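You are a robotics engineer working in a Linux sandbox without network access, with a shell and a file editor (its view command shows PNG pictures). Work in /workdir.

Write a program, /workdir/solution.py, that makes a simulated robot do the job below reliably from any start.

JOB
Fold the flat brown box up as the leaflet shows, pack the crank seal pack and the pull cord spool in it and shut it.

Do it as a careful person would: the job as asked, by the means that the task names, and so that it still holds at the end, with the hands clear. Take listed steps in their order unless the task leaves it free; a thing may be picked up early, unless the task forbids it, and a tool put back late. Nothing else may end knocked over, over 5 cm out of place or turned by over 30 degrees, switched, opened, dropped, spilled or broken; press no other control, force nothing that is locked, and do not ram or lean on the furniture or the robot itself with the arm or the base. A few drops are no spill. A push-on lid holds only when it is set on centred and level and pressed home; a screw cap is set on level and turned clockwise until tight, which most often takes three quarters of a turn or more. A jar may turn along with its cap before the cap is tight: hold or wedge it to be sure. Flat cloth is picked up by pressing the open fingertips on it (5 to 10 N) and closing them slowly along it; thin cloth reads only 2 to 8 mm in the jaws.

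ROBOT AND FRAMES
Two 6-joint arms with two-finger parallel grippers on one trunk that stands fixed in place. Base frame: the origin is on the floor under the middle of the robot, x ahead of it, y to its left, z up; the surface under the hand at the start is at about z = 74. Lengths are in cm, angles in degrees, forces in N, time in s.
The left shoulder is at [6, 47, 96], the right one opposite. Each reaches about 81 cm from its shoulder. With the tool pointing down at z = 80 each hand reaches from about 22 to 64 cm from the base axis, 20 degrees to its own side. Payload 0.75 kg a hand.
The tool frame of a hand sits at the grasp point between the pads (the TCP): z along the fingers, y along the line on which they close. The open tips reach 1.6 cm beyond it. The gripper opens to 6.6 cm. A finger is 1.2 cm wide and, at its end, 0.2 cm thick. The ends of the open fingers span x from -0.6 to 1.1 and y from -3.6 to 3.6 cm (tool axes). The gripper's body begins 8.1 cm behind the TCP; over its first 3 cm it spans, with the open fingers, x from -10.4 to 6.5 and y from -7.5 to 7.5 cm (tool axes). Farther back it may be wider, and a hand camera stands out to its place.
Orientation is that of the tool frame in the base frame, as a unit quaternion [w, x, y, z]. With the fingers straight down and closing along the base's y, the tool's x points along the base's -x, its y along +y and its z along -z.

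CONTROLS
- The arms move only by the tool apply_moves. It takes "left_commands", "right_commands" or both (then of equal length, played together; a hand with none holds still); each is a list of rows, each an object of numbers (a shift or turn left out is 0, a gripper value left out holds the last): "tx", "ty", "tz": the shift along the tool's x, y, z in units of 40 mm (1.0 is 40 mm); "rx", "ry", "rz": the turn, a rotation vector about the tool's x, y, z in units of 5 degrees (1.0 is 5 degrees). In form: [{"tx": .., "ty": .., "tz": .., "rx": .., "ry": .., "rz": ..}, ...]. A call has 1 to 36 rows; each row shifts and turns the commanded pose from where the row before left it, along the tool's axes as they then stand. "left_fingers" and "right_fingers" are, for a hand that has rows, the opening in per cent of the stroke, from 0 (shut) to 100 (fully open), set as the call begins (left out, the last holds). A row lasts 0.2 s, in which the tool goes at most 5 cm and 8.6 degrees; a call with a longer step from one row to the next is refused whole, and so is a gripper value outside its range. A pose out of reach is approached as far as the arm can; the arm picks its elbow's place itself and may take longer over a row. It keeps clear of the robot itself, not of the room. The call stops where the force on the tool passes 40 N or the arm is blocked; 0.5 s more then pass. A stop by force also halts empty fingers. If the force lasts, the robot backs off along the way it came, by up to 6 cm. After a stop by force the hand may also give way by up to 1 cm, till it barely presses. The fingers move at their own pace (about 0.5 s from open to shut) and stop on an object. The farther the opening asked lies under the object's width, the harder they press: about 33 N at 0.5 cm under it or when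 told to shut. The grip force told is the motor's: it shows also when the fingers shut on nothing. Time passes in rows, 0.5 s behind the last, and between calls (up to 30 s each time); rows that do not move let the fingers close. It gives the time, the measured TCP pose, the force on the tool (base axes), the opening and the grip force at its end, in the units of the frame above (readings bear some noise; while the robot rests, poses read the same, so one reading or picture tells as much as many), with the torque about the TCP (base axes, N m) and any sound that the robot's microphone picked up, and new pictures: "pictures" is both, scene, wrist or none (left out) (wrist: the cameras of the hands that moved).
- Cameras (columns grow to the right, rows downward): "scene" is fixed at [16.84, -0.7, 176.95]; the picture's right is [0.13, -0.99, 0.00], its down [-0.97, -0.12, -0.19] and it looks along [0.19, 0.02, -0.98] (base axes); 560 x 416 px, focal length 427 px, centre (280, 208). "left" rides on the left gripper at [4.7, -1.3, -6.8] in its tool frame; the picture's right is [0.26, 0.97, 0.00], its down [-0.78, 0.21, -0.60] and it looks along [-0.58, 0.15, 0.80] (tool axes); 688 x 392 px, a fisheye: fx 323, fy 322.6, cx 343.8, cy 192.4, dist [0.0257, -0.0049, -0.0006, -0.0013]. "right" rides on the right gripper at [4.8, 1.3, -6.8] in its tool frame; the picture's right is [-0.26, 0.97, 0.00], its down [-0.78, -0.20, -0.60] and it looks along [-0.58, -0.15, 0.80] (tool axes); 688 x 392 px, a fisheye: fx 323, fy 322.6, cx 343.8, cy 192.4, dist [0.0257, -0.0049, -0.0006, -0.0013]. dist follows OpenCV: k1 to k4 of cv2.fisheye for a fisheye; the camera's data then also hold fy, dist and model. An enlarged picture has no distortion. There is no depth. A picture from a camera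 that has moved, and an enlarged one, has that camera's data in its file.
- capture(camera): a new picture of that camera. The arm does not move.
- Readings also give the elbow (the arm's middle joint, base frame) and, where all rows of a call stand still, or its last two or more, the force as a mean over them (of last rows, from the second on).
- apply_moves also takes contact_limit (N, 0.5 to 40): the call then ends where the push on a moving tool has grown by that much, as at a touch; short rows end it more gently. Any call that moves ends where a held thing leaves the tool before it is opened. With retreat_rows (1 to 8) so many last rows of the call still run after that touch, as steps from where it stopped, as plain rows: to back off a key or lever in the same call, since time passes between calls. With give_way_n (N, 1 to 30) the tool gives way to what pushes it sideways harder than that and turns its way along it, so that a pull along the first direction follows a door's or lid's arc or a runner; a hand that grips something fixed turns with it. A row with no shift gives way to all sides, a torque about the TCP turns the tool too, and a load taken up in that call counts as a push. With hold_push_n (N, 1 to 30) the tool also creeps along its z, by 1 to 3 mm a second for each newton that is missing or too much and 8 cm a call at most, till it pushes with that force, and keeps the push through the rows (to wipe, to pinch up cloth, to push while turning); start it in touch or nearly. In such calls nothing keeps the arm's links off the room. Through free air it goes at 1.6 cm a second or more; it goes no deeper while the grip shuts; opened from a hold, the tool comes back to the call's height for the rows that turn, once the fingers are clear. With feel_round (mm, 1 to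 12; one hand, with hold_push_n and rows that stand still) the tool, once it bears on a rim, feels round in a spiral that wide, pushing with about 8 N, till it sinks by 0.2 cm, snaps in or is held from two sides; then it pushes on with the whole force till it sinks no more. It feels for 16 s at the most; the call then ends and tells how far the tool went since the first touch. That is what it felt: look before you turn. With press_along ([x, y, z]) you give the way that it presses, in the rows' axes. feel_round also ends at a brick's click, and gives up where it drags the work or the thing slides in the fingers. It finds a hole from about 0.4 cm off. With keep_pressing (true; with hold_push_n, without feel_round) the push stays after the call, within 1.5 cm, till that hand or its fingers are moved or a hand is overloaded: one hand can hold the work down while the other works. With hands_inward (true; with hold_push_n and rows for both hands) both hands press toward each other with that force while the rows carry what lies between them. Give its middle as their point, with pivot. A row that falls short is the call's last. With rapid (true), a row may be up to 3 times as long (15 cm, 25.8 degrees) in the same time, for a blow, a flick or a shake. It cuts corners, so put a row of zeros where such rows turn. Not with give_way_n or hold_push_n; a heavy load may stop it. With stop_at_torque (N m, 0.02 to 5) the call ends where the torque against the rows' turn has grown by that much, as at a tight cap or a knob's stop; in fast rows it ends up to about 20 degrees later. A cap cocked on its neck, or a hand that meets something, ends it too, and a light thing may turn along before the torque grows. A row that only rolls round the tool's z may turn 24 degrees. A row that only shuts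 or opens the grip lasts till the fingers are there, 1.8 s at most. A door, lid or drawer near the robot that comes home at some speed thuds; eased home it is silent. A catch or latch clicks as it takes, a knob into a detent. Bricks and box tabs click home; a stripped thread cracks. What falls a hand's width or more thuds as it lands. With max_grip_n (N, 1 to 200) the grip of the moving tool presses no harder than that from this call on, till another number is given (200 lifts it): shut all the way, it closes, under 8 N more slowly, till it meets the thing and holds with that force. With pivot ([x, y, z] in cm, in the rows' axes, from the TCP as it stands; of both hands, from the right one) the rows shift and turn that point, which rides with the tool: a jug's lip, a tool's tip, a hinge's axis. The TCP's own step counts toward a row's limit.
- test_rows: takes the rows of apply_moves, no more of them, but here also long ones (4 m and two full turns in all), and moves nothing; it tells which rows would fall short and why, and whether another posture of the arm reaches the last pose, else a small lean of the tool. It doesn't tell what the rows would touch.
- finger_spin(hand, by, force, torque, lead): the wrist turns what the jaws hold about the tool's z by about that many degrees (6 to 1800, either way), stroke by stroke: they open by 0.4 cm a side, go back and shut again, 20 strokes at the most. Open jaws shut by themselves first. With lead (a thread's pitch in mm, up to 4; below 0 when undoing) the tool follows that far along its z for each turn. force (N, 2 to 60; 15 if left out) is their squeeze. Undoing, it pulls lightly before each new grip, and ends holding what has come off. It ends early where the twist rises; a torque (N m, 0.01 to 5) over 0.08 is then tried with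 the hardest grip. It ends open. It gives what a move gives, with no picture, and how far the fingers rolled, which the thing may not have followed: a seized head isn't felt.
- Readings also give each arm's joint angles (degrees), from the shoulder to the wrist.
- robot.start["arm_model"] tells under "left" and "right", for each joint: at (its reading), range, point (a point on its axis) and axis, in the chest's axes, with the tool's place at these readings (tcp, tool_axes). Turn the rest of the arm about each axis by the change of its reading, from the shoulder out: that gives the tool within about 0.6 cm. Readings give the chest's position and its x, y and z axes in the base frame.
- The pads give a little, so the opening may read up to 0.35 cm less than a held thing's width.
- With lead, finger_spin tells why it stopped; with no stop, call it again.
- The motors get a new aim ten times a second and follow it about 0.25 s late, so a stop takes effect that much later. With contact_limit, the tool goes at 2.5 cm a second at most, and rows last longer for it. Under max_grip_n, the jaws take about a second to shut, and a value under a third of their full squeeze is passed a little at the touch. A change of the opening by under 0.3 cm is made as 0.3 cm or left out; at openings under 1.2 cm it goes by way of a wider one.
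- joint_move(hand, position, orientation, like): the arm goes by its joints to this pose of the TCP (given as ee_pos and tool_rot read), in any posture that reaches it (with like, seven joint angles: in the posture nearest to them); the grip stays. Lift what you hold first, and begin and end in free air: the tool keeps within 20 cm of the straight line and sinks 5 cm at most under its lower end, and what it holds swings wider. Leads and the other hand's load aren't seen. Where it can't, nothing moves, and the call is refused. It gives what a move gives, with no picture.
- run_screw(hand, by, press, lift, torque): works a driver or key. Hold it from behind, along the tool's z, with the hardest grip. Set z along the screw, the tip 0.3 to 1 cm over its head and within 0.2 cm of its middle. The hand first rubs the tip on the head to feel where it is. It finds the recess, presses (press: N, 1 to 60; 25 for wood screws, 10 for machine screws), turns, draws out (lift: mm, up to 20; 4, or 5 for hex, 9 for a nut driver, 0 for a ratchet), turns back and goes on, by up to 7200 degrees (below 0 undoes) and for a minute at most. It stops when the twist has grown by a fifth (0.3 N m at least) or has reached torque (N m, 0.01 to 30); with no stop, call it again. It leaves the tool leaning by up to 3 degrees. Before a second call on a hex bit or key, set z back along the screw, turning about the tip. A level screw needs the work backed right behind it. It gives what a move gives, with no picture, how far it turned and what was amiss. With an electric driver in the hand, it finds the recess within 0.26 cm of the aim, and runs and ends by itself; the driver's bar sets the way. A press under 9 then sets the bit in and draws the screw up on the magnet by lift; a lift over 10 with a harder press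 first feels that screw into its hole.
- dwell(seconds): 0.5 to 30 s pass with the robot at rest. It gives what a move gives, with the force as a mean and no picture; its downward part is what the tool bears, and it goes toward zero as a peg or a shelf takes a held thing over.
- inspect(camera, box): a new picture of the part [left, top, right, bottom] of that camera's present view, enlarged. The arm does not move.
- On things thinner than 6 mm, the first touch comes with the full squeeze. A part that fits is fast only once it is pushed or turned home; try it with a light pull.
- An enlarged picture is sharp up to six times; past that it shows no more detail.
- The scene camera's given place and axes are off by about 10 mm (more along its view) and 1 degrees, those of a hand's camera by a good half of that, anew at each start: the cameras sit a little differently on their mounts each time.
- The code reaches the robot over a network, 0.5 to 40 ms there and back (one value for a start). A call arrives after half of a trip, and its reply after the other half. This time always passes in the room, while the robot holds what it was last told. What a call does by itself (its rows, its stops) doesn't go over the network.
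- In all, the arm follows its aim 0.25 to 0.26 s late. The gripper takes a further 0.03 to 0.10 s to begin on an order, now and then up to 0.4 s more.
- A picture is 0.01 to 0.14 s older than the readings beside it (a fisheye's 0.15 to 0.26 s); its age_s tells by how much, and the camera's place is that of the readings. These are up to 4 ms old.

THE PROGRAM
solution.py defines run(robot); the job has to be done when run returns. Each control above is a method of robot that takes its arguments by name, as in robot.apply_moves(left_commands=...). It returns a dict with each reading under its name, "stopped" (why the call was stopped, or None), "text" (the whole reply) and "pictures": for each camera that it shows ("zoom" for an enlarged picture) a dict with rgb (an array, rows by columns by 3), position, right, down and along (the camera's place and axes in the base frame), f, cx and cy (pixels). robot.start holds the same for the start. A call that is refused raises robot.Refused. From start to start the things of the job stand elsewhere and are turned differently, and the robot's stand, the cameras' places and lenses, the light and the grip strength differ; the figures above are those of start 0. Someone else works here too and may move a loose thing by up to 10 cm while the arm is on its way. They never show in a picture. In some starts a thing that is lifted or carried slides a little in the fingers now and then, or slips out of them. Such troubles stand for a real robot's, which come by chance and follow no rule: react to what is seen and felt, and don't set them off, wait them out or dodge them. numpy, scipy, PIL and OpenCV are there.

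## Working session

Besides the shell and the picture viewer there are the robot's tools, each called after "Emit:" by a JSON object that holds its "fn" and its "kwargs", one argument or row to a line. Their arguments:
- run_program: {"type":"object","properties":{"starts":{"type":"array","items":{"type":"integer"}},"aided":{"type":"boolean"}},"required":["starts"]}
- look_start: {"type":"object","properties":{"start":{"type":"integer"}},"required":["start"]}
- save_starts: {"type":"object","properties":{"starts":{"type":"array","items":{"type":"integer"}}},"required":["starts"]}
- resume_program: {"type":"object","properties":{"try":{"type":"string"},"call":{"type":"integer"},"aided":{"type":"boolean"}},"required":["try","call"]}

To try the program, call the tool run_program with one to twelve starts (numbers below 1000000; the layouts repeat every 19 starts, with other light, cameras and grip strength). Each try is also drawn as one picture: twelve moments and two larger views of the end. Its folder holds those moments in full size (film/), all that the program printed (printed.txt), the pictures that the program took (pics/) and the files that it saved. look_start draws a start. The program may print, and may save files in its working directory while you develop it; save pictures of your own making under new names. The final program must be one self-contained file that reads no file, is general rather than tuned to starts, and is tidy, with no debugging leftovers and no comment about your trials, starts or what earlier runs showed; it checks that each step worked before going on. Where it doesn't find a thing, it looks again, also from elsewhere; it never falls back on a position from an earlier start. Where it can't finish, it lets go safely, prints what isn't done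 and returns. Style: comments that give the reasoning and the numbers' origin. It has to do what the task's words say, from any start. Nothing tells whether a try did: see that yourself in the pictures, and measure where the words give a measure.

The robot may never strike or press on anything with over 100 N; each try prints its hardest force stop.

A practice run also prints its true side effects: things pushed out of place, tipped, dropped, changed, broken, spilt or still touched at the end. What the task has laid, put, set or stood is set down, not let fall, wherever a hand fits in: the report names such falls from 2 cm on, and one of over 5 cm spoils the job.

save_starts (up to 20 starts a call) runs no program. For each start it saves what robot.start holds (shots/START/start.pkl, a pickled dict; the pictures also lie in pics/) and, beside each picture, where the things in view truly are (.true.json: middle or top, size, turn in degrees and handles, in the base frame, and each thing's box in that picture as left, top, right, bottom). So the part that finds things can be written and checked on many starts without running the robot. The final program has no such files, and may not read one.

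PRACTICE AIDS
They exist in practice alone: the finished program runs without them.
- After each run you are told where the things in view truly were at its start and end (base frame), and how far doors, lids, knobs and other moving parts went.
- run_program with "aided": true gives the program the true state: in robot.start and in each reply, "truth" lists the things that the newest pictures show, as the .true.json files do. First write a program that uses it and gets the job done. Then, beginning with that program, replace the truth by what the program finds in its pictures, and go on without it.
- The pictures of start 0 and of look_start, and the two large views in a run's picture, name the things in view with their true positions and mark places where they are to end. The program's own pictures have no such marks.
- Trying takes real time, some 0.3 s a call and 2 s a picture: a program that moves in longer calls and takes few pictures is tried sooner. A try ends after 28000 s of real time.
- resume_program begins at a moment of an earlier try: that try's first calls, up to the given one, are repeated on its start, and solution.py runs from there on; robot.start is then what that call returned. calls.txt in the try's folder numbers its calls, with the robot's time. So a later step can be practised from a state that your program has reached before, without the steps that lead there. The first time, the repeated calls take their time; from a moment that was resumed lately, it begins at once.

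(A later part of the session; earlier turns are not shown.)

```bash
cd /workdir && cat src/f_rig.py src/h_steps.py
```

```text
from e_room import *  #dev


# ---------------------------------------------------------------- moving

def station(point, R, push=(0, 0, 0), contact=TIP):
    """A tool pose that brings `contact` (tool frame) to a point, and the push of the fingers there."""
    return (vec(point) - R @ contact, R), vec(push)


def in_room(place, *stations):
    """Stations of a thing's frame in the base frame, with the thing at this place."""
    frame = on_table(place)
    return [(compose(frame, pose), frame[1] @ push) for pose, push in stations]


class Act:
    """What a hand does in one go, in the frame of what it works on.

    It comes to `start` through free air with the jaws `opening` wide and then runs its legs.
    `helper` is the start and opening of the other hand, if that joins in.
    """

    def __init__(self, hand, start, opening, helper=None):
        self.hand, self.legs, self.last = hand, [], start
        self.starts = {hand: (start, opening), **({OTHER[hand]: helper} if helper else {})}

    def then(self, speed, *stations, other=None, opening=None, **options):
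        """Add a leg through stations, at `speed` cm a row; options are those of Rig.perform."""
        paths = {self.hand: stations, **({OTHER[self.hand]: other} if other else {})}
        self.legs.append((speed, paths, opening, options))
        self.last = stations[-1] if stations else self.last
        return self

    def poses(self, hand):
        """Every pose of one hand, with its opening."""
        (pose, _), opening = self.starts[hand]
        poses = [(pose, opening)]
        for _, paths, width, _ in self.legs:
            opening = opening if width is None or hand != self.hand else width
            poses += [(pose, opening) for pose, _ in paths.get(hand, ())]
        return poses

    def balls(self, hand, first=0):
        """The room that one hand takes up, thinned out to one ball a cubic centimetre."""
        balls = np.vstack([hand_balls(hand, *pose) for pose in self.poses(hand)[first:]])
        return balls[np.unique(np.round(balls), axis=0, return_index=True)[1]]


class Rig:
    """Both arms, moved by true poses, and the cameras."""

    def __init__(self, robot):
        self.robot, self.reply = robot, robot.start
        self.arms = {hand: Arm(hand, robot.start) for hand in HANDS}
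        self.scene, self.room = Scene(self.arms), Room()
        self.clicks = 0
        self.holding = None    # the act by which a hand is pressing the box down

    def take(self, reply):
        self.reply = reply
        self.clicks += sum(line.count("click") for line in reply["text"].splitlines() if "heard" in line)
        for arm in self.arms.values():
            arm.read(reply)

    def play(self, paths, fingers=None, wait=0, free=False, **options):
        """Run paths (hand: list of motor angles and push) together; False if they were cut short.

        fingers gives openings in cm; wait adds rows at rest; free says that nothing is touched
        on the way, so that the joints' lag can be learned from it.
        """
        count = max(max(len(path) for path in paths.values()) + wait, 1)
        paths = {hand: list(path) or [(self.arms[hand].goal, self.arms[hand].push)] for hand, path in paths.items()}
        paths = {hand: path + path[-1:] * (count - len(path)) for hand, path in paths.items()}
        for hand, width in (fingers or {}).items():
            options[hand + "_fingers"] = float(np.clip(100 * width / OPEN, 0, 100))
        before = {hand: self.arms[hand].q for hand in paths}
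        for i in range(0, count, 36):
            rows = {hand + "_commands": self.arms[hand].rows(path[i:i + 36]) for hand, path in paths.items()}
            self.take(self.robot.apply_moves(**rows, **options))
            trace(self, paths)  #dev
            if self.reply["stopped"] or "out of reach" in self.reply["text"]:
                for hand in paths:
                    self.arms[hand].resync()
                return False
        if free:
            for hand in paths:
                self.arms[hand].learn_lag(self.arms[hand].q - before[hand])
        return True

    def path(self, hand, stations, speed, turn):
        """A path through stations of the base frame, in straight lines."""
        arm = self.arms[hand]
        path = [(arm.goal, arm.push)]
        for pose, push in stations:
            q, before = path[-1]
            leg = arm.straight(q, pose, speed, turn)
            # A push grows by 3 N a row at most.
            leg += leg[-1:] * (int(norm(push - before) / 3) + 1 - len(leg))
            path += [(q, before + (push - before) * (i + 1) / len(leg)) for i, q in enumerate(leg)]
        return path[1:]

    def move(self, speed, stations, turn=7.0, **options):
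        """Take the hands through their stations (hand: list) at `speed` cm and `turn` degrees a row."""
        return self.play({hand: self.path(hand, way, speed, turn) for hand, way in stations.items()}, **options)

    def perform(self, act, place):
        """Run an act's legs on a thing at this place; Trouble as soon as one goes wrong.

        Besides the options of `play`, a leg may have `relax` (stop pushing first, where the
        hand now is) and `grip` (the least and greatest opening that means "held").
        """
        arm = self.arms[act.hand]
        for speed, paths, opening, options in act.legs:
            options = dict(options, fingers=None if opening is None else {act.hand: opening})
            least, most = options.pop("grip", (-1, 99))
            if options.pop("relax", False):
                arm.goal, arm.push = arm.q.copy(), np.zeros(3)
            stations = {hand: in_room(place, *way) for hand, way in paths.items()}
            if not self.move(speed, stations, **options):
                raise Trouble(f"the {act.hand} hand was stopped ({self.reply['stopped'] or 'out of reach'})")
            if not least <= arm.opening <= most:
                raise Trouble(f"the {act.hand} hand's grip reads {arm.opening} cm")

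    def back_off(self, hand, opening):
        """Stop pushing, let go, and draw the fingers out the way they point, then upward."""
        arm = self.arms[hand]
        arm.goal, arm.push = arm.q.copy(), np.zeros(3)
        self.play({hand: []})
        self.play({hand: []}, {hand: opening}, wait=2, max_grip_n=200)
        for back, up in ((4, 0), (2, 5), (0, 3)):
            p, R = arm.true_pose(arm.goal)
            pose = p - back * R[:, 2] + up * UP, R
            if arm.motor_angles(pose, arm.goal) is not None and self.room.fixed_gaps(pose[0] - 10 * R[:, 2]) > 3:
                self.move(1.2, {hand: [(pose, np.zeros(3))]})

    def free_hands(self):
        """After trouble: every hand that is at the work draws back, the one that holds the box down last."""
        for hand, arm in self.arms.items():
            if not self.is_holding(hand) and self.clearance(hand, [arm.q], arm.opening)[0] < 2:
                self.back_off(hand, OPEN if arm.opening > 3 else 3)
        self.let_go()

    def from_other(self, hand, balls):
        other = self.arms[OTHER[hand]]
        return ball_gaps(balls, arm_balls(other, other.goal, other.opening))

    def clearance(self, hand, angles, opening, load=None):
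        """For each set of motor angles, how far the arm stays from everything but its load (cm)."""
        balls = np.vstack([arm_balls(self.arms[hand], q, opening) for q in angles])
        points, (p, R) = balls[:, :3], on_table(self.scene.place)
        gaps = [*card_gaps((points - p) @ R, self.scene.angles).values(), points[:, 2] - TABLE,
                *(thing_gaps(*thing, points) for thing in self.room.things.items() if thing[0] != load),
                self.room.fixed_gaps(points) + 1]
        gaps = np.minimum(np.min(gaps, 0) - balls[:, 3], self.from_other(hand, balls) - 0.5)
        return gaps.reshape(len(angles), -1).min(1)

    def route(self, hand, q1, opening):
        """Joint sweeps from where the hand is to q1 that keep 2.5 cm clear, or nearly; else None."""
        arm = self.arms[hand]
        q0 = arm.goal

        def raised(q, back, up):
            p, R = arm.true_pose(q)
            return arm.motor_angles((p - back * R[:, 2] + up * UP, R), q)

        def slack(vias):
            path = [q for a, b in zip([q0] + vias, vias + [q1]) for q, _ in arm.sweep(a, b, 2.5, 10)]
            tips = np.array([arm.fk(q)[0] for q in path])
            # Near its two ends the way may be as tight as they are.
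            wanted = np.min([np.minimum(2.5, gap - 0.3 + 0.2 * np.linalg.norm(tips - arm.fk(q)[0], axis=1))
                             for q, gap in zip((q0, q1), ends)], 0)
            return (self.clearance(hand, path, opening) - wanted).min()

        ends = self.clearance(hand, (q0, q1), opening)
        rises = ((0, 0), (6, 0), (0, 7), (6, 7), (4, 14))
        lists = [[raised(q, *rise) for q, rise in ((q0, a), (q1, b)) if any(rise)] for a in rises for b in rises]
        lists = sorted((vias for vias in lists if all(q is not None for q in vias)), key=len)
        middle = (q0 + q1) / 2
        detours = [q for q in (raised(middle, 0, 12), raised(middle, 10, 15), arm.rest) if q is not None]
        lists += [vias[:1] + [q] + vias[1:] for q in detours for vias in lists if len(vias) != 1]
        best = (-np.inf, None)
        for vias in lists:
            best = max(best, (slack(vias), vias), key=lambda b: b[0])
            if best[0] >= 0:
                break
        if best[0] > -1.2:
            return [row for a, b in zip([q0] + best[1], best[1] + [q1]) for row in arm.sweep(a, b)]

    def travel(self, hand, q, opening=OPEN, polite=False):
        """Bring a hand through free air to motor angles q; an idle other hand makes way, unless `polite`."""
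        arm, other = self.arms[hand], OTHER[hand]
        if np.abs(q - arm.goal).max() < 0.5 and abs(opening - arm.opening) < 0.3:
            return
        crowded = self.from_other(hand, arm_balls(arm, q, opening)).min() < 0.5
        rows = None if crowded else self.route(hand, q, opening)
        if rows is None and not polite and not self.is_holding(other):
            self.retire(other)
            rows = self.route(hand, q, opening)
        if rows is None:
            raise Trouble(f"no free way for the {hand} hand")
        if not self.play({hand: rows}, {hand: opening}, free=True):
            self.back_off(hand, opening)
            raise Trouble(f"the {hand} hand was stopped on its way")

    def retire(self, hand):
        self.travel(hand, self.arms[hand].rest, polite=True)

    def clear_away(self):
        self.let_go()
        for hand, arm in self.arms.items():
            self.travel(hand, arm.rest)

    def is_holding(self, hand):
        return self.holding is not None and self.holding.hand == hand

    def make_way(self, hand, poses):
        """Send the other hand off if it is idle and within 2 cm of these poses (with openings) of this one."""
        arm = self.arms[hand]
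        balls = np.vstack([arm_balls(arm, arm.ik(pose), opening) for pose, opening in poses])
        if self.from_other(hand, balls).min() < 2 and not self.is_holding(OTHER[hand]):
            self.retire(OTHER[hand])

    def approach(self, act, place):
        """Bring the act's hands to their starts."""
        if len(act.starts) == 1:
            self.make_way(act.hand, [(compose(on_table(place), pose), w) for pose, w in act.poses(act.hand)])
        for hand, (start, opening) in act.starts.items():
            q = self.arms[hand].motor_angles(in_room(place, start)[0][0])
            if q is None:
                raise Trouble(f"the {hand} hand cannot reach its work")
            self.travel(hand, q, opening)

    def let_go(self):
        """Lift the hand that holds the box down."""
        if self.holding is not None:
            hand, arm = self.holding.hand, self.arms[self.holding.hand]
            p, R = arm.true_pose()
            poses = [(p + up * UP, R) for up in (0.3, 8.5)]
            self.make_way(hand, [(pose, arm.opening) for pose in poses])
            self.holding = None
            self.move(2, {hand: [(pose, np.zeros(3)) for pose in poses]})

    def viewpoints(self, hand, target, distance=26):
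        """Motor angles from which the hand's camera sees a point, those from straight above first."""
        arm = self.arms[hand]
        sights = [-UP] + [rot_z(a) @ rot_y(tilt) @ -UP for tilt in (22, 42) for a in range(0, 360, 45)]
        found = []
        for sight, spin in itertools.product(sights, range(0, 360, 45)):
            # The fingers take up the picture's lower part, so the point is put 15 degrees above its middle.
            camera = target - distance * sight, axes(sight, (cosd(spin), sind(spin), 0)) @ rot_x(-15)
            q = arm.motor_angles(compose(camera, invert(arm.mount())))
            if q is not None and spare(q) > 1.5 and abs(q[3]) < 120:
                found.append(q)
        return [q for q, gap in zip(found, self.clearance(hand, found, OPEN) if found else ()) if gap > 3]

    def views(self, *cameras):
        # A picture can be a quarter of a second old, so the arms first come to rest.
        self.take(self.robot.dwell(seconds=0.5))
        return [View(c, self.robot.capture(camera=c)["pictures"][c], self.arms.get(c)) for c in cameras]

    def shots(self, views):
        return [(view.picture, view.world_pose(self.scene.state)) for view in views]

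    def tip(self, hand):
        """Where the middle of the fingertips truly is, in the box frame."""
        p, R = compose(invert(on_table(self.scene.place)), self.arms[hand].true_pose())
        return p + R @ TIP
from g_acts import *  #dev


# ---------------------------------------------------------------- the leaflet's steps

class Step:
    """One step of the job.

    ways(angles) lists the ways to do it, the best first, as (hold or None, act). `result` has
    the angles that it should leave, first those of the creases that it works on (`worked` of
    them), which are then measured to `within` degrees. gain(angles) is how far the step has
    got; it is repeated till that reaches `wanted`, and after `tries` goes `least` will do.
    """

    def __init__(self, name, ways, result, wanted, least=None, gain=None, worked=1, within=2.5, tries=4):
        self.name, self.ways, self.result, self.within, self.tries = name, ways, result, within, tries
        self.title = "pack the " + name if name in CORNERS else name
        self.creases = list(result)[:worked]
        self.gain = gain or (lambda angles: angles[self.creases[0]])
        self.wanted, self.least = wanted, wanted if least is None else least


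def side_steps(s):
    side, name = "side" + mark(s), "the far side" if s > 0 else "the near side"

    def ways(stroke):
        return lambda angles: [
            (hold(OTHER[hand], (-3.5 * s, -3 * own), leans, 22), stroke(hand, side_swing(hand, s, lean, roll), angles[side]))
            for lean in (18, 33) for roll in (-90, 90) for hand, own in SIDE.items()
            for leans in ((3 + 7 * s, 32 * own, 0), (15, 48 * own, 90 * own))]

    # Under 86 degrees, the ears stand in the way of the front wall's roll.
    return [Step("lift " + name, ways(lift_side), {side: 32}, 25, within=4, tries=7),
            Step("fold up " + name, ways(fold_side), {side: 88, "front ear" + mark(s): -22, "back ear" + mark(s): -22},
                 86, 83, within=1, tries=3)]


def ear_step(s, t):
    def ways(angles):
        holds = {"left": [hold("left", (0, 15), (0, -25, 0), 15), hold("left", (-3 * s, 22), (10, -35, 0), 15)],
                 "right": [hold("right", (0, -15), (0, 25, 0), 15), hold("right", (-4 * s, -18), (10, 40, 90), 15)]}
        acts = [fold_ear(hand, angles, s, t, flip) for hand in HANDS for flip in (1, -1)]
        return [(holds[OTHER[act.hand]][i], act) for i in (0, 1) for act in acts]

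    # Once in, an ear is card against card to the cameras: they only show that it is no longer out.
    ear = ("back ear" if t > 0 else "front ear") + mark(s)
    return Step(f"fold in the {'far' if s > 0 else 'near'} {ear[:-1]}", ways, {ear: 87}, 70, within=None)


def edge_height(panel, v):
    return lambda angles: on_panel(angles, panel, 0, v)[2] - CARD / 2


def front_steps():
    held = hold("left", (0, 4.5), (0, -40, 0), 20)
    height = edge_height("inner", -19.77)

    def lift(angles):
        # The inner wall bends at its two top creases, 6.2 cm from its edge.
        return [(held, pry("right", Swing(attitude(0, 14, 0), (0, -13.57), (0, -1)), 6.2, height(angles), 50, 12))]

    def stand(angles):
        return [(held, raise_wall("right", Swing(attitude(0, 40, 0), (0, -HALF_V), (0, -1)), 12.12, 9.5, 2.5))]

    return [Step("lift the front wall's edge", lift, {"top": 13, "inner": 3}, 1.0, gain=height, within=4, tries=7),
            Step("stand the front wall up", stand, {"front": 45, "top": 13, "inner": 3}, 33, within=4),
            Step("roll the front wall over the ears", lambda angles: [(held, roll_front(angles))],
                 {"front": 90, "top": 83, "inner": 96}, 2, 1, gain=lambda facts: facts["clicks"], within=None)]


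def back_steps():
    holds = [hold("right", (0, -1), leans, 20) for leans in ((0, 15, 0), (15, 25, 0))]
    height = edge_height("flap", 32.67)

    def lift(angles):
        acts = [pry("left", Swing(attitude(0, -14, roll), (0, 27.17), (0, 1)), 5.5, height(angles), 45, 10.5) for roll in (0, 180)]
        return [(held, act) for act in acts for held in holds]

    def stand(angles):
        acts = [raise_wall("left", Swing(attitude(0, -35, roll), (0, HALF_V), (0, 1)), 25.02, 21.5, 1) for roll in (0, 180)]
        return [(held, act) for act in acts for held in holds]

    return [Step("lift the lid's edge", lift, {"flap": 16}, 1.0, gain=height, within=4, tries=7),
            Step("stand the back wall up", stand, {"back": 36, "flap": 17, "lid": 0}, 24, within=1.5)]


def lid_holds(v, force):
    return [hold("right", (0, v), (0, lean, roll), force, OPEN) for lean in (22, 31) for roll in (90, -90)]


def wing_steps(s):
    wing, name = "wing" + mark(s), "the far wing" if s > 0 else "the near wing"

    def ways(stroke, tilts):
        return lambda angles: [(held, act) for act in [stroke(angles, s, tilt, -1) for tilt in tilts] for held in lid_holds(1, 26)]

    return [Step("turn up " + name, ways(turn_wing, (30, 20) if s > 0 else (15, 25)), {wing: 65}, 52, within=4),
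            Step("fold in " + name, ways(pinch_wing, (14, 22)), {wing: 94.5, "back": 32}, 89.5, 86.5, within=1.5)]


def flap_step():
    def ways(angles):
        return [(held, act) for act in [turn_flap(angles, tilt, -1) for tilt in (25, 12, 35)] for held in lid_holds(-1.5, 22)]
    return Step("fold in the lid's flap", ways, {"flap": 57}, 45, within=3)


# Where the things go (u, v, turn): clear of each other, the fingers, the wings and the flap.
SPOTS_IN_BOX = {PACK: (-2.4, 0.4, 90), SPOOL: (3.9, 0.2, 0)}


def pack_step(name):
    u, v, turn = SPOTS_IN_BOX[name]
    acts = [set_down("right", tilt, CARD, (u, v, turn + flip)) for tilt in (0, 15, -15) for flip in (0, 180)]
    return Step(name, lambda angles: [(None, act) for act in acts], {}, 0)


def shut_step():
    return Step("shut the lid", lambda angles: [(None, shut_lid(angles, 48, roll)) for roll in (90, -90)],
                {"lid": 91, "back": 89, "flap": 86}, 176, 172, gain=lambda angles: angles["lid"] + angles["back"],
                worked=2, within=2, tries=3)


def all_steps():
    return [*side_steps(1), *side_steps(-1), *(ear_step(s, t) for t in (-1, 1) for s in (1, -1)),
            *front_steps(), *back_steps(), *wing_steps(1), *wing_steps(-1), flap_step(),
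            pack_step(PACK), pack_step(SPOOL), shut_step()]
```

```bash
cd /workdir && cat src/g_acts.py src/i_plan.py
```

```text
from f_rig import *  #dev


# ---------------------------------------------------------------- the folds
#
# A crease springs back to about 0.62 * (its greatest angle) - 4 degrees, once that angle has
# been held for 3.5 s (17 rows). So whatever has to stay square by itself is bent to some 155.
# The table is slippery: one hand presses the box down while the other works on it.

def mark(s):
    return "+" if s > 0 else "-"


def pad_corner(R, outward):
    """The lowest point on the pad of that open finger which lies toward `outward` (tool frame)."""
    return TIP + (-0.49 * np.sign(round(R[2, 0], 1)), OPEN / 2 * np.sign(R[:, 1] @ outward), 0)


class Swing:
    """Stations for one open finger's pad that follows a panel round a crease on the table."""

    def __init__(self, R, hinge, outward):
        self.R, self.hinge, self.outward = R, vec(*hinge, 0), vec(*outward, 0)
        self.pad = pad_corner(R, self.outward)

    def at(self, out, up, push=(0, 0, 0)):
        return station(self.hinge + out * self.outward + up * UP, self.R, push, self.pad)

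    def arc(self, angle, radius, inward=0.0, onward=0.0, sink=0.0):
        c, s = cosd(angle), sind(angle)
        push = (-inward * c - onward * s) * self.outward + (onward * c - inward * s) * UP
        return self.at(radius * c, radius * s - sink, push)


@functools.lru_cache(None)
def hold(hand, point, leans, force, opening=0.0):
    """Press on the flat card. Open jaws, with their two tips, also keep it from turning."""
    def at(z, push=0):
        return station((*point, z), attitude(*leans), (0, 0, -push))
    return Act(hand, at(9), opening).then(2, at(1.5), free=True).then(0.5, at(CARD), at(CARD, force))


def pry(hand, swing, radius, height, end, force):
    """Lift a panel by its free edge, which is `height` above the table.

    No finger fits under flat card. So a pad that leans like a ramp is pressed against the edge,
    hard enough for friction to carry it, and goes up the arc with it. The tip is held down while
    that push builds up, or it would ride over the edge.
    """
    begin = np.degrees(np.arcsin(np.clip(height / radius, 0, 1)))
    sink, down = min(height, 1.8), height < 0.5
    out, low = radius * cosd(begin) + 0.4, radius * sind(begin) - sink

    def lifted(a, share=1.0):
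        return swing.arc(a, radius, share * force * np.interp(a, (15, 70), (1, 0.4)), share * min(0.18 * (a - begin), 3.5), sink)

    act = Act(hand, swing.at(radius + 0.8, 9), OPEN).then(2, swing.at(out, low + 1.2), free=True)
    act.then(0.4, swing.at(out, low, -2 * down * UP)).then(0.4, swing.arc(begin, radius, force, -7 * down, sink))
    act.then(0.4, *map(lifted, np.linspace(begin, end, 5)), wait=8)
    act.then(0.6, lifted(0.7 * end, 0.5), swing.arc(0.5 * end, radius + 0.2, sink=sink), swing.at(radius + 0.9, 2))
    return act.then(2, swing.at(radius + 0.9, 9), free=True)


def side_swing(hand, s, lean, roll):
    # Leaning 11 degrees keeps the idle finger off the card.
    own = SIDE[hand]
    return Swing(attitude(-11 * s, -lean * own, roll * own), (HALF_U * s, 2 * own), (s, 0))


def lift_side(hand, swing, angle):
    """Two strokes bring a side to about 30 degrees, from where a finger gets behind it."""
    return pry(hand, swing, 5.77, 5.77 * sind(max(angle, 0)), 30 if angle < 7 else 66, 14)


def fold_side(hand, swing, angle):
    """Push a side over to 154 degrees. Its ears then lie on the walls and resist, hence 10 N."""
    out, low = 5.77 * cosd(angle) + 0.35, min(5.77 * sind(angle) - 1.5, 4)

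    def over(a, push):
        return swing.arc(a - 3.5, 4.55, onward=push)

    act = Act(hand, swing.at(out + 0.8, 9), OPEN).then(1.5, swing.at(out + 0.8, low), free=True)
    act.then(0.5, swing.at(out, low), *(swing.arc(a, 5.77, 2, min(0.15 * (a - angle), 4), 1.4) for a in np.arange(angle + 8, 92, 13)))
    act.then(0.6, over(105, 4), over(120, 4.5), over(135, 6), over(146, 9), over(154, 10.5), wait=19)
    return act.then(0.9, over(135, 2), over(120, 2), over(100, 2), swing.at(2.85, 4.7), swing.at(2.85, 9))


def on_card(angles, panel, point, fingers, flip, **changes):
    """A station with the fingertips at a point of a panel, pointing as given in its frame."""
    p, R = fold({**angles, **changes})[panel]
    return station(p + R @ vec(point), R @ axes(fingers, (0, 0, flip)))


# One card between the pads reads 0.2, nothing 0.0.
ONE_CARD = (0.08, 0.45)


def bend(hand, grip, angle, most, rest, wide):
    """Take a panel by its faces and turn it about its crease; grip(angle, back) gives the stations.

    Pushing won't do here: the crease that the panel hangs from is softer than its own.
    """
    act = Act(hand, grip(angle, 6), wide).then(1.5, grip(angle, 0), free=True)
    act.then(1, opening=0, wait=3, grip=ONE_CARD)
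    act.then(0.7, *(grip(a, 0) for a in np.linspace(angle, most, 10)[1:]), wait=17, grip=ONE_CARD)
    act.then(0.7, *(grip(a, 0) for a in np.linspace(most, rest, 5)[1:]))
    return act.then(1, opening=2.6, wait=2).then(1.5, grip(rest, 6))


def fold_ear(hand, angles, s, t, flip):
    side, ear = "side" + mark(s), ("back ear" if t > 0 else "front ear") + mark(s)

    def grip(angle, back):
        return on_card(angles, ear, (s * (12.4 + 0.85 * back), t * 11.2, 0), (-s, 0, 0), flip, **{ear: angle, side: 87})

    # Folding the side has bent the ear backward by up to 30 degrees; the wide jaws gather it in.
    return bend(hand, grip, max(angles[ear], 2), 156, 88, 5.4)


def turn_wing(angles, s, tilt, flip):
    """A wing can be turned to 120 degrees in the grip; then the hand would meet the flap."""
    wing, fingers = "wing" + mark(s), vec(-s * sind(tilt), -cosd(tilt), 0)

    def grip(angle, back):
        return on_card(angles, wing, vec(s * 12.2, 24, 0) - 1.2 * back * fingers, fingers, flip, **{wing: angle})

    return bend("left", grip, angles[wing], 120, 68, 4)


def pinch_wing(angles, s, tilt, flip):
    """Squeeze wing and lid together, 4.1 cm from their crease, to 166 degrees.

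    That leaves the wing at about 94; under 87 it would jam on the side's top as the lid shuts.
    """
    lid = fold(angles)["lid"]

    def half(angle):
        return (180 - angle) / 2

    def width(angle):
        return 2 * (4.1 * sind(half(angle)) + CARD / 2 * cosd(half(angle)))

    def at(angle, back=0.0, v=23.3):
        c, n = cosd(half(angle)), sind(half(angle))
        middle = vec(-s * c, 0, n)
        R = axes(vec(0, -cosd(tilt), 0) + middle * sind(tilt), flip * vec(s * n, 0, c))
        corner = TIP + (0.49 * np.sign(R[:, 0] @ middle), 0, 0)
        point = vec(s * LID_HALF, v, 0) + middle * (4.1 * c - CARD / 2 * n - back)
        return station(lid[0] + lid[1] @ point, lid[1] @ R, contact=corner)

    first = 90 if angles["wing" + mark(s)] < 78 else 100
    act = Act("left", at(first, 4, 28), OPEN).then(1.2, at(first, 4), at(first, 1), free=True).then(0.6, at(first))
    for angle in np.linspace(first, 166, 5)[1:]:
        act.then(0.8, at(angle), opening=width(angle), wait=1 if angle < 166 else 17)
    return act.then(1, at(110), opening=OPEN).then(1.5, at(100, 3), at(100, 4, 29))


def turn_flap(angles, tilt, flip):
    """The flap is left at under 60 degrees, so that it presses on the front wall from inside."""
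    fingers = vec(sind(tilt), -cosd(tilt), 0)

    def grip(angle, back):
        return on_card(angles, "flap", vec(0, 32, 0) - back * fingers, fingers, flip, flap=angle)

    return bend("left", grip, angles["flap"], 105, 59, 4)


def raise_wall(hand, swing, length, radius, push):
    """Slip a finger under the lifted end of the front wall or the lid, `length` from the crease, and stand it up."""
    act = Act(hand, swing.at(length + 1.5, 7), OPEN).then(1.5, swing.at(length + 1.2, 2.5), free=True)
    act.then(0.5, swing.at(length + 1, 0.55), swing.at(length - 0.9, 0.55))
    rise = ((75 / radius, length - 1.5), (150 / radius + 3, (length + radius) / 2 - 0.8), (30, radius))
    act.then(0.9, *(swing.arc(a, r, onward=push) for a, r in rise))
    act.then(0.4 + radius / 20, *(swing.arc(a, radius, onward=push) for a in (45, 60, 75, 90, 98)), wait=15)
    return act.then(1.7, *(swing.arc(a, radius) for a in (78, 60, 42)), swing.arc(32, length + 2))


def roll_front(angles):
    """Roll the front wall over the ears and snap its tabs into their slots.

    One finger leads the inner wall round while the other, outside, keeps the front wall upright.
    """
    def on_inner(turn, radius):
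        top = vec(-HALF_V + 0.68 * sind(turn / 2), 6.07 + 0.68 * cosd(turn / 2))
        return top + radius * vec(sind(turn), cosd(turn)) + CARD / 2 * vec(-cosd(turn), sind(turn))

    def pad(point, tilt, opening=OPEN, turn=0.0, push=0.0):
        return station((0, *point), attitude(0, tilt, 0), push * vec(0, cosd(turn), -sind(turn)), TIP + (0, opening / 2, 0))

    def behind(angle, radius=10.3):
        return pad((-HALF_V - 0.5 - radius * cosd(angle), radius * sind(angle)), 35)

    def astride(z, push=0):
        return station((0, -7.33, z), attitude(0, 0, 0), (0, 0, -push))

    first = min(angles["front"], 60)
    act = Act("right", behind(first - 8, 15), OPEN).then(1.5, behind(first - 8))
    act.then(0.7, *map(behind, np.linspace(first, 88, 5)),
             *(pad(on_inner(turn, 4.6), 35 - turn / 18, OPEN, turn, 4) for turn in range(15, 91, 15)), wait=2)
    for turn, radius, tilt in ((110, 4.6, 20), (128, 4.6, 8), (146, 4.6, 0), (162, 4.4, -2)):
        point = on_inner(turn, radius)
        opening = (point[0] + 8.1) / cosd(tilt)
        act.then(0.5, pad(point, tilt, opening, turn, 3), opening=opening, wait=1)
    # The tabs drag on the bottom and lock unless the pinch also lifts them a little. Then a
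    # light grip slides down and takes the inner wall along till they click.
    act.then(0.12, astride(2.1), astride(2.7), opening=0, wait=3).then(0.5, opening=0, wait=4, max_grip_n=13)
    for z, push in ((2.5, 5), (2.3, 10), (2.1, 14), (1.8, 16)):
        act.then(0.3, astride(z, push), wait=1)
    return act.then(1, relax=True, wait=3).then(1, opening=3, wait=3, max_grip_n=200).then(1.5, astride(9))


def shut_lid(angles, lean, roll):
    """Shut the lid with the wings inside the sides and the flap inside the front wall.

    The open left hand takes the back wall and the lid like a V-block. The right first keeps the
    box from sliding away, then tucks the flap in, and at last presses the lid home.
    `gape` is the lid's angle above level.
    """
    def left(point, push=(0, 0)):
        return station((0, *point), attitude(0, -lean, 0), (0, *push), TIP - (0, OPEN / 2 + 0.13, 0))

    def right(point, push=0):
        return station((0, *point), attitude(0, 50, roll), (0, push, 0))

    def press(z, push=0):
        return station((0, -5.5, z), attitude(0, 25, roll), (0, 0, -push))

    def under(angle, radius):
        return left(vec(HALF_V, CARD / 2) + radius * vec(cosd(angle), sind(angle)) + CARD / 2 * vec(sind(angle), -cosd(angle)))

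    def along(gape, distance, above=CARD / 2):
        return distance * vec(-cosd(gape), sind(gape)) + above * vec(sind(gape), cosd(gape))

    hinge = vec(HALF_V, 5.94)

    def on_lid(gape, distance, push=6):
        return left(hinge + along(gape, distance), along(gape, 0, -push))

    def on_flap(gape, flap, off=0.25):
        return hinge + along(gape, LID_LENGTH, 0) + along(gape - flap, 3.2, off)

    def steady(gape):
        return on_lid(gape, 4.3 / cosd(gape))

    first, flap = angles["back"] + 0.7 * angles["lid"], angles["flap"]
    act = Act("left", under(first - 14, 27), OPEN, helper=(right((-11, 7)), 0.0))
    act.then(1.2, under(first - 14, 24), under(first - 12, 18), other=[right((-8, 4.3))], free=True)
    act.then(1.2, *(under(a, r) for a, r in ((first, 18), (max(first, 55), 17), (70, 14.5), (82, 12), (90, 10.7))))
    act.then(0.4, *(on_lid(gape, 4.9) for gape in (75, 60, 50, 40, 34, 30)))
    act.then(1.5, other=[right((-12, 6)), right(on_flap(30, flap, 2) - (3, 0)), right(on_flap(30, flap, 1.5))])
    for gape, angle, push in ((30, flap, 0), (30, 75, 0), (30, 92, 3), (30, 112, 5), (25, 112, 5), (20, 110, 4), (16, 104, 3)):
        act.then(0.5, steady(gape), other=[right(on_flap(gape, angle), push)])
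    act.then(1, steady(12), other=[right((-12, 9))]).then(1, other=[press(11), press(9.5)])
    act.then(0.3, steady(1), other=[press(6.05, 7)], wait=22)
    act.then(1, left((6, 10)), left((10, 16)))
    return act.then(1, other=[press(6.3), press(12)])


def grip_side(hand, angles, s, lean, flip):
    """Take a standing side by its top, to slide the box."""
    def at(u):
        return on_card(angles, "side" + mark(s), (s * u, 2 * SIDE[hand], 0), (-s * cosd(lean), -SIDE[hand] * sind(lean), 0), flip)
    return Act(hand, at(19), 3).then(1.5, at(13.4), free=True).then(1, opening=0, wait=3, grip=ONE_CARD)


def above_thing(tilt, z, spot=(0, 0, 0)):
    """The jaws across a thing's width, z above its foot; `tilt` leans the hand along its length."""
    return station((spot[0], spot[1], z + 0.5 * abs(sind(tilt))), rot_z(spot[2]) @ attitude(tilt, 0, 0))


# The pack is 5 wide and the spool 5.2; the pads give by up to 0.35.
ONE_THING = (4.3, 5.6)
# Carrying heights of the fingertips: clear of the other thing, and of the box's walls.
CARRY_LOW, CARRY_HIGH = 3.7, 8.0


def pick_up(hand, tilt, floor):
    act = Act(hand, above_thing(tilt, CARRY_HIGH), OPEN).then(1.5, above_thing(tilt, floor + 3), free=True)
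    act.then(0.5, above_thing(tilt, floor + 0.45), contact_limit=20)
    return act.then(1, opening=0, wait=6, max_grip_n=25, grip=ONE_THING)


def set_down(hand, tilt, floor, spot=(0, 0, 0)):
    act = Act(hand, above_thing(tilt, CARRY_HIGH, spot), 5.2)
    act.then(1.2, above_thing(tilt, floor + 1.8, spot), grip=ONE_THING).then(0.4, above_thing(tilt, floor + 0.35, spot), wait=1)
    return act.then(1, opening=6.2, wait=3, max_grip_n=200).then(1.2, above_thing(tilt, CARRY_HIGH + 1, spot))
from h_steps import *  #dev


# ---------------------------------------------------------------- where to work
#
# The arms reach each step only with the box in some places, so it is slid about between steps.
# Margins are in cm, below 0 where something can't be done. Sliding the box once costs 1.

PLACES = grid(np.arange(23, 52, 1.5), np.arange(-14, 31, 2), np.arange(-45, 46, 7.5))
COMPASS = np.array([(cosd(a), sind(a)) for a in range(0, 360, 20)])
PARKING_COST = 2.0


def outermost(balls):
    """Of each layer 2.5 cm thick, the balls that stand out farthest to some side."""
    level = np.round(balls[:, 2] / 2.5)
    layers = [balls[level == z] for z in np.unique(level)]
    return np.vstack([layer[np.unique((layer[:, :2] @ COMPASS.T + layer[:, 3:]).argmax(0))] for layer in layers])


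def strain(margin):
    return np.where(margin < 0, np.inf, 0.08 * np.maximum(3 - margin, 0) ** 2)


def apart(a, b, degrees=3):
    """How far places lie apart, with so many degrees of turn counting as 1 cm."""
    return np.linalg.norm((a - b) / (1, 1, degrees), axis=-1)


class Planner:
    def __init__(self, rig):
        self.rig, self.room = rig, rig.room
        self.maps, self.things = {}, {}
        self.parked = []    # a thing's name for each time that it was moved aside

    def reach(self, hand, poses, places):
        """Margins of the joints through these poses of a thing, for each of its places."""
        arm, margins = self.rig.arms[hand], np.full(len(places), np.inf)
        alive, q = np.arange(len(places)), None
        for (p, R), _ in poses:
            some = places[alive]
            q = arm.ik((placed(some, p[None])[:, 0], turned(some, R.T).swapaxes(1, 2)), q)
            margins[alive] = np.minimum(margins[alive], spare(q - arm.errors[:6]) - 0.5)
            keep = margins[alive] >= 0
            alive, q = alive[keep], q[keep]
        return margins

    def thing_margins(self, balls, places):
        """Margins from each loose thing, as a row for each."""
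        balls = balls[balls[:, 2] - balls[:, 3] < 3]
        points = placed(places, balls[:, :3])
        return np.array([(thing_gaps(*thing, points) - balls[:, 3]).min(1, initial=99) - 1.3
                         for thing in self.room.things.items()]).reshape(-1, len(places))

    def act_margins(self, act, places):
        """An act's margins for the arms and what is fixed, and those from the loose things."""
        margins, loose = np.full(len(places), np.inf), np.full((len(self.room.things), len(places)), np.inf)
        for hand in act.starts:
            margins = np.minimum(margins, self.reach(hand, act.poses(hand), places))
            alive, balls = margins >= 0, act.balls(hand)
            if alive.any():
                loose[:, alive] = np.minimum(loose[:, alive], self.thing_margins(balls, places[alive]))
                balls = outermost(balls) if alive.sum() > 50 else balls
                gaps = self.room.fixed_gaps(placed(places[alive], balls[:, :3])) - balls[:, 3]
                margins[alive] = np.minimum(margins[alive], gaps.min(1) - 0.3)
        return margins, loose

    def on_table_by(self, points, places):
        return -outside_by(self.room.table, placed(places, points)).max(1)

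    def card_margins(self, angles, places):
        """The same for the box itself. Flat card may hang over the table's edge or lie under the deck."""
        balls = flat_points(np.vstack(folded(COVERS, angles)))
        margins = np.minimum(self.on_table_by(RIMS[0], places) + 3,
                             self.room.leaflet_gaps(placed(places, outermost(balls)[:, :3])).min(1) - 0.5)
        high = balls[balls[:, 2] > 2.3]
        if len(high):
            margins = np.minimum(margins, deck_gaps(placed(places, outermost(high)[:, :3])).min(1) - 0.5)
        thin = balls[np.unique(np.round(balls / 2.5), axis=0, return_index=True)[1]]
        return margins, self.thing_margins(thin, places)

    def weigh(self, step, angles, places):
        """The ways to do a step, the cost of each at each place, and where each loose thing blocks it."""
        before, after = self.card_margins(angles, places), self.card_margins({**angles, **step.result}, places)
        card, card_loose = np.minimum(before[0], after[0]), np.minimum(before[1], after[1])
        some = card >= 0
        ways, costs, blocked, known = step.ways(angles), [], [], {}
        for held, act in ways:
            margins, loose = card.copy(), card_loose.copy()
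            if held and ball_gaps(held.balls(held.hand, -1), act.balls(act.hand)).min() < 0.8:
                margins[:] = -1
            else:
                for part in filter(None, (held, act)):
                    if part not in known:
                        known[part] = self.act_margins(part, places[some])
                    margins[some] = np.minimum(margins[some], known[part][0])
                    loose[:, some] = np.minimum(loose[:, some], known[part][1])
            if held:
                margins = np.minimum(margins, self.on_table_by(held.poses(held.hand)[-1][0][0][None], places) + 1)
            costs.append(strain(margins) + 0.02 * len(costs))
            blocked.append(loose < 0)
        return ways, np.array(costs), dict(zip(self.room.things, np.swapaxes(blocked, 0, 1)))

    def without(self, weighed, gone):
        """The costs of the ways if these things are out of the way."""
        _, costs, blocked = weighed
        return np.where(np.any([blocked[name] for name in self.room.things if name not in gone], 0), np.inf, costs)

    def chart(self, steps, angles):
        """Weigh each step at all PLACES, anew whenever a loose thing has moved."""
        if any(apart(place, self.things.get(name, 0), 10) > 1.5 for name, place in self.room.things.items()):
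            self.maps, self.things = {}, dict(self.room.things)
        for step in steps:
            if step not in self.maps:
                self.maps[step] = self.weigh(step, angles, PLACES)
            angles = {**angles, **step.result}

    def rule_out(self, step, place):
        self.maps[step][1][:, apart(PLACES, place) < 3] = np.inf

    def itinerary(self, steps, here, place, gone):
        """The cost of all steps and the box's place for each; `here` weighs the first at its present place."""
        values = [np.zeros(len(PLACES))]
        for i in reversed(range(len(steps))):
            packed = [step.name for step in steps[:i + 1]]
            own = self.without(self.maps[steps[i]], [*gone, *packed]).min(0)
            values.insert(0, own + np.minimum(values[0], 1 + values[0].min()))
        places, totals = [], []
        for now, later in zip(values, values[1:]):
            nearest = apart(PLACES, place).argmin()
            staying = now[nearest]
            if not places:
                staying = self.without(here, [*gone, steps[0].name]).min() + min(later[nearest], 1 + later.min())
            moving = 1 + now + 0.02 * apart(PLACES, place)
            place = PLACES[moving.argmin()] if moving.min() < staying else place
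            places.append(place)
            totals.append(min(moving.min(), staying))
        return totals[0], places

    def plan(self, steps, angles, place):
        """The cheapest course: its cost, the box's place for each step, and the things to move aside first."""
        self.chart(steps, angles)
        here, courses = self.weigh(steps[0], angles, place[None]), []
        for count in range(len(self.room.things) + 1):
            for gone in itertools.combinations(self.room.things, count):
                cost, places = self.itinerary(steps, here, place, gone)
                courses.append((cost + PARKING_COST * sum(1 + self.parked.count(name) for name in gone), places, gone))
        return min(courses, key=lambda course: course[0])
```

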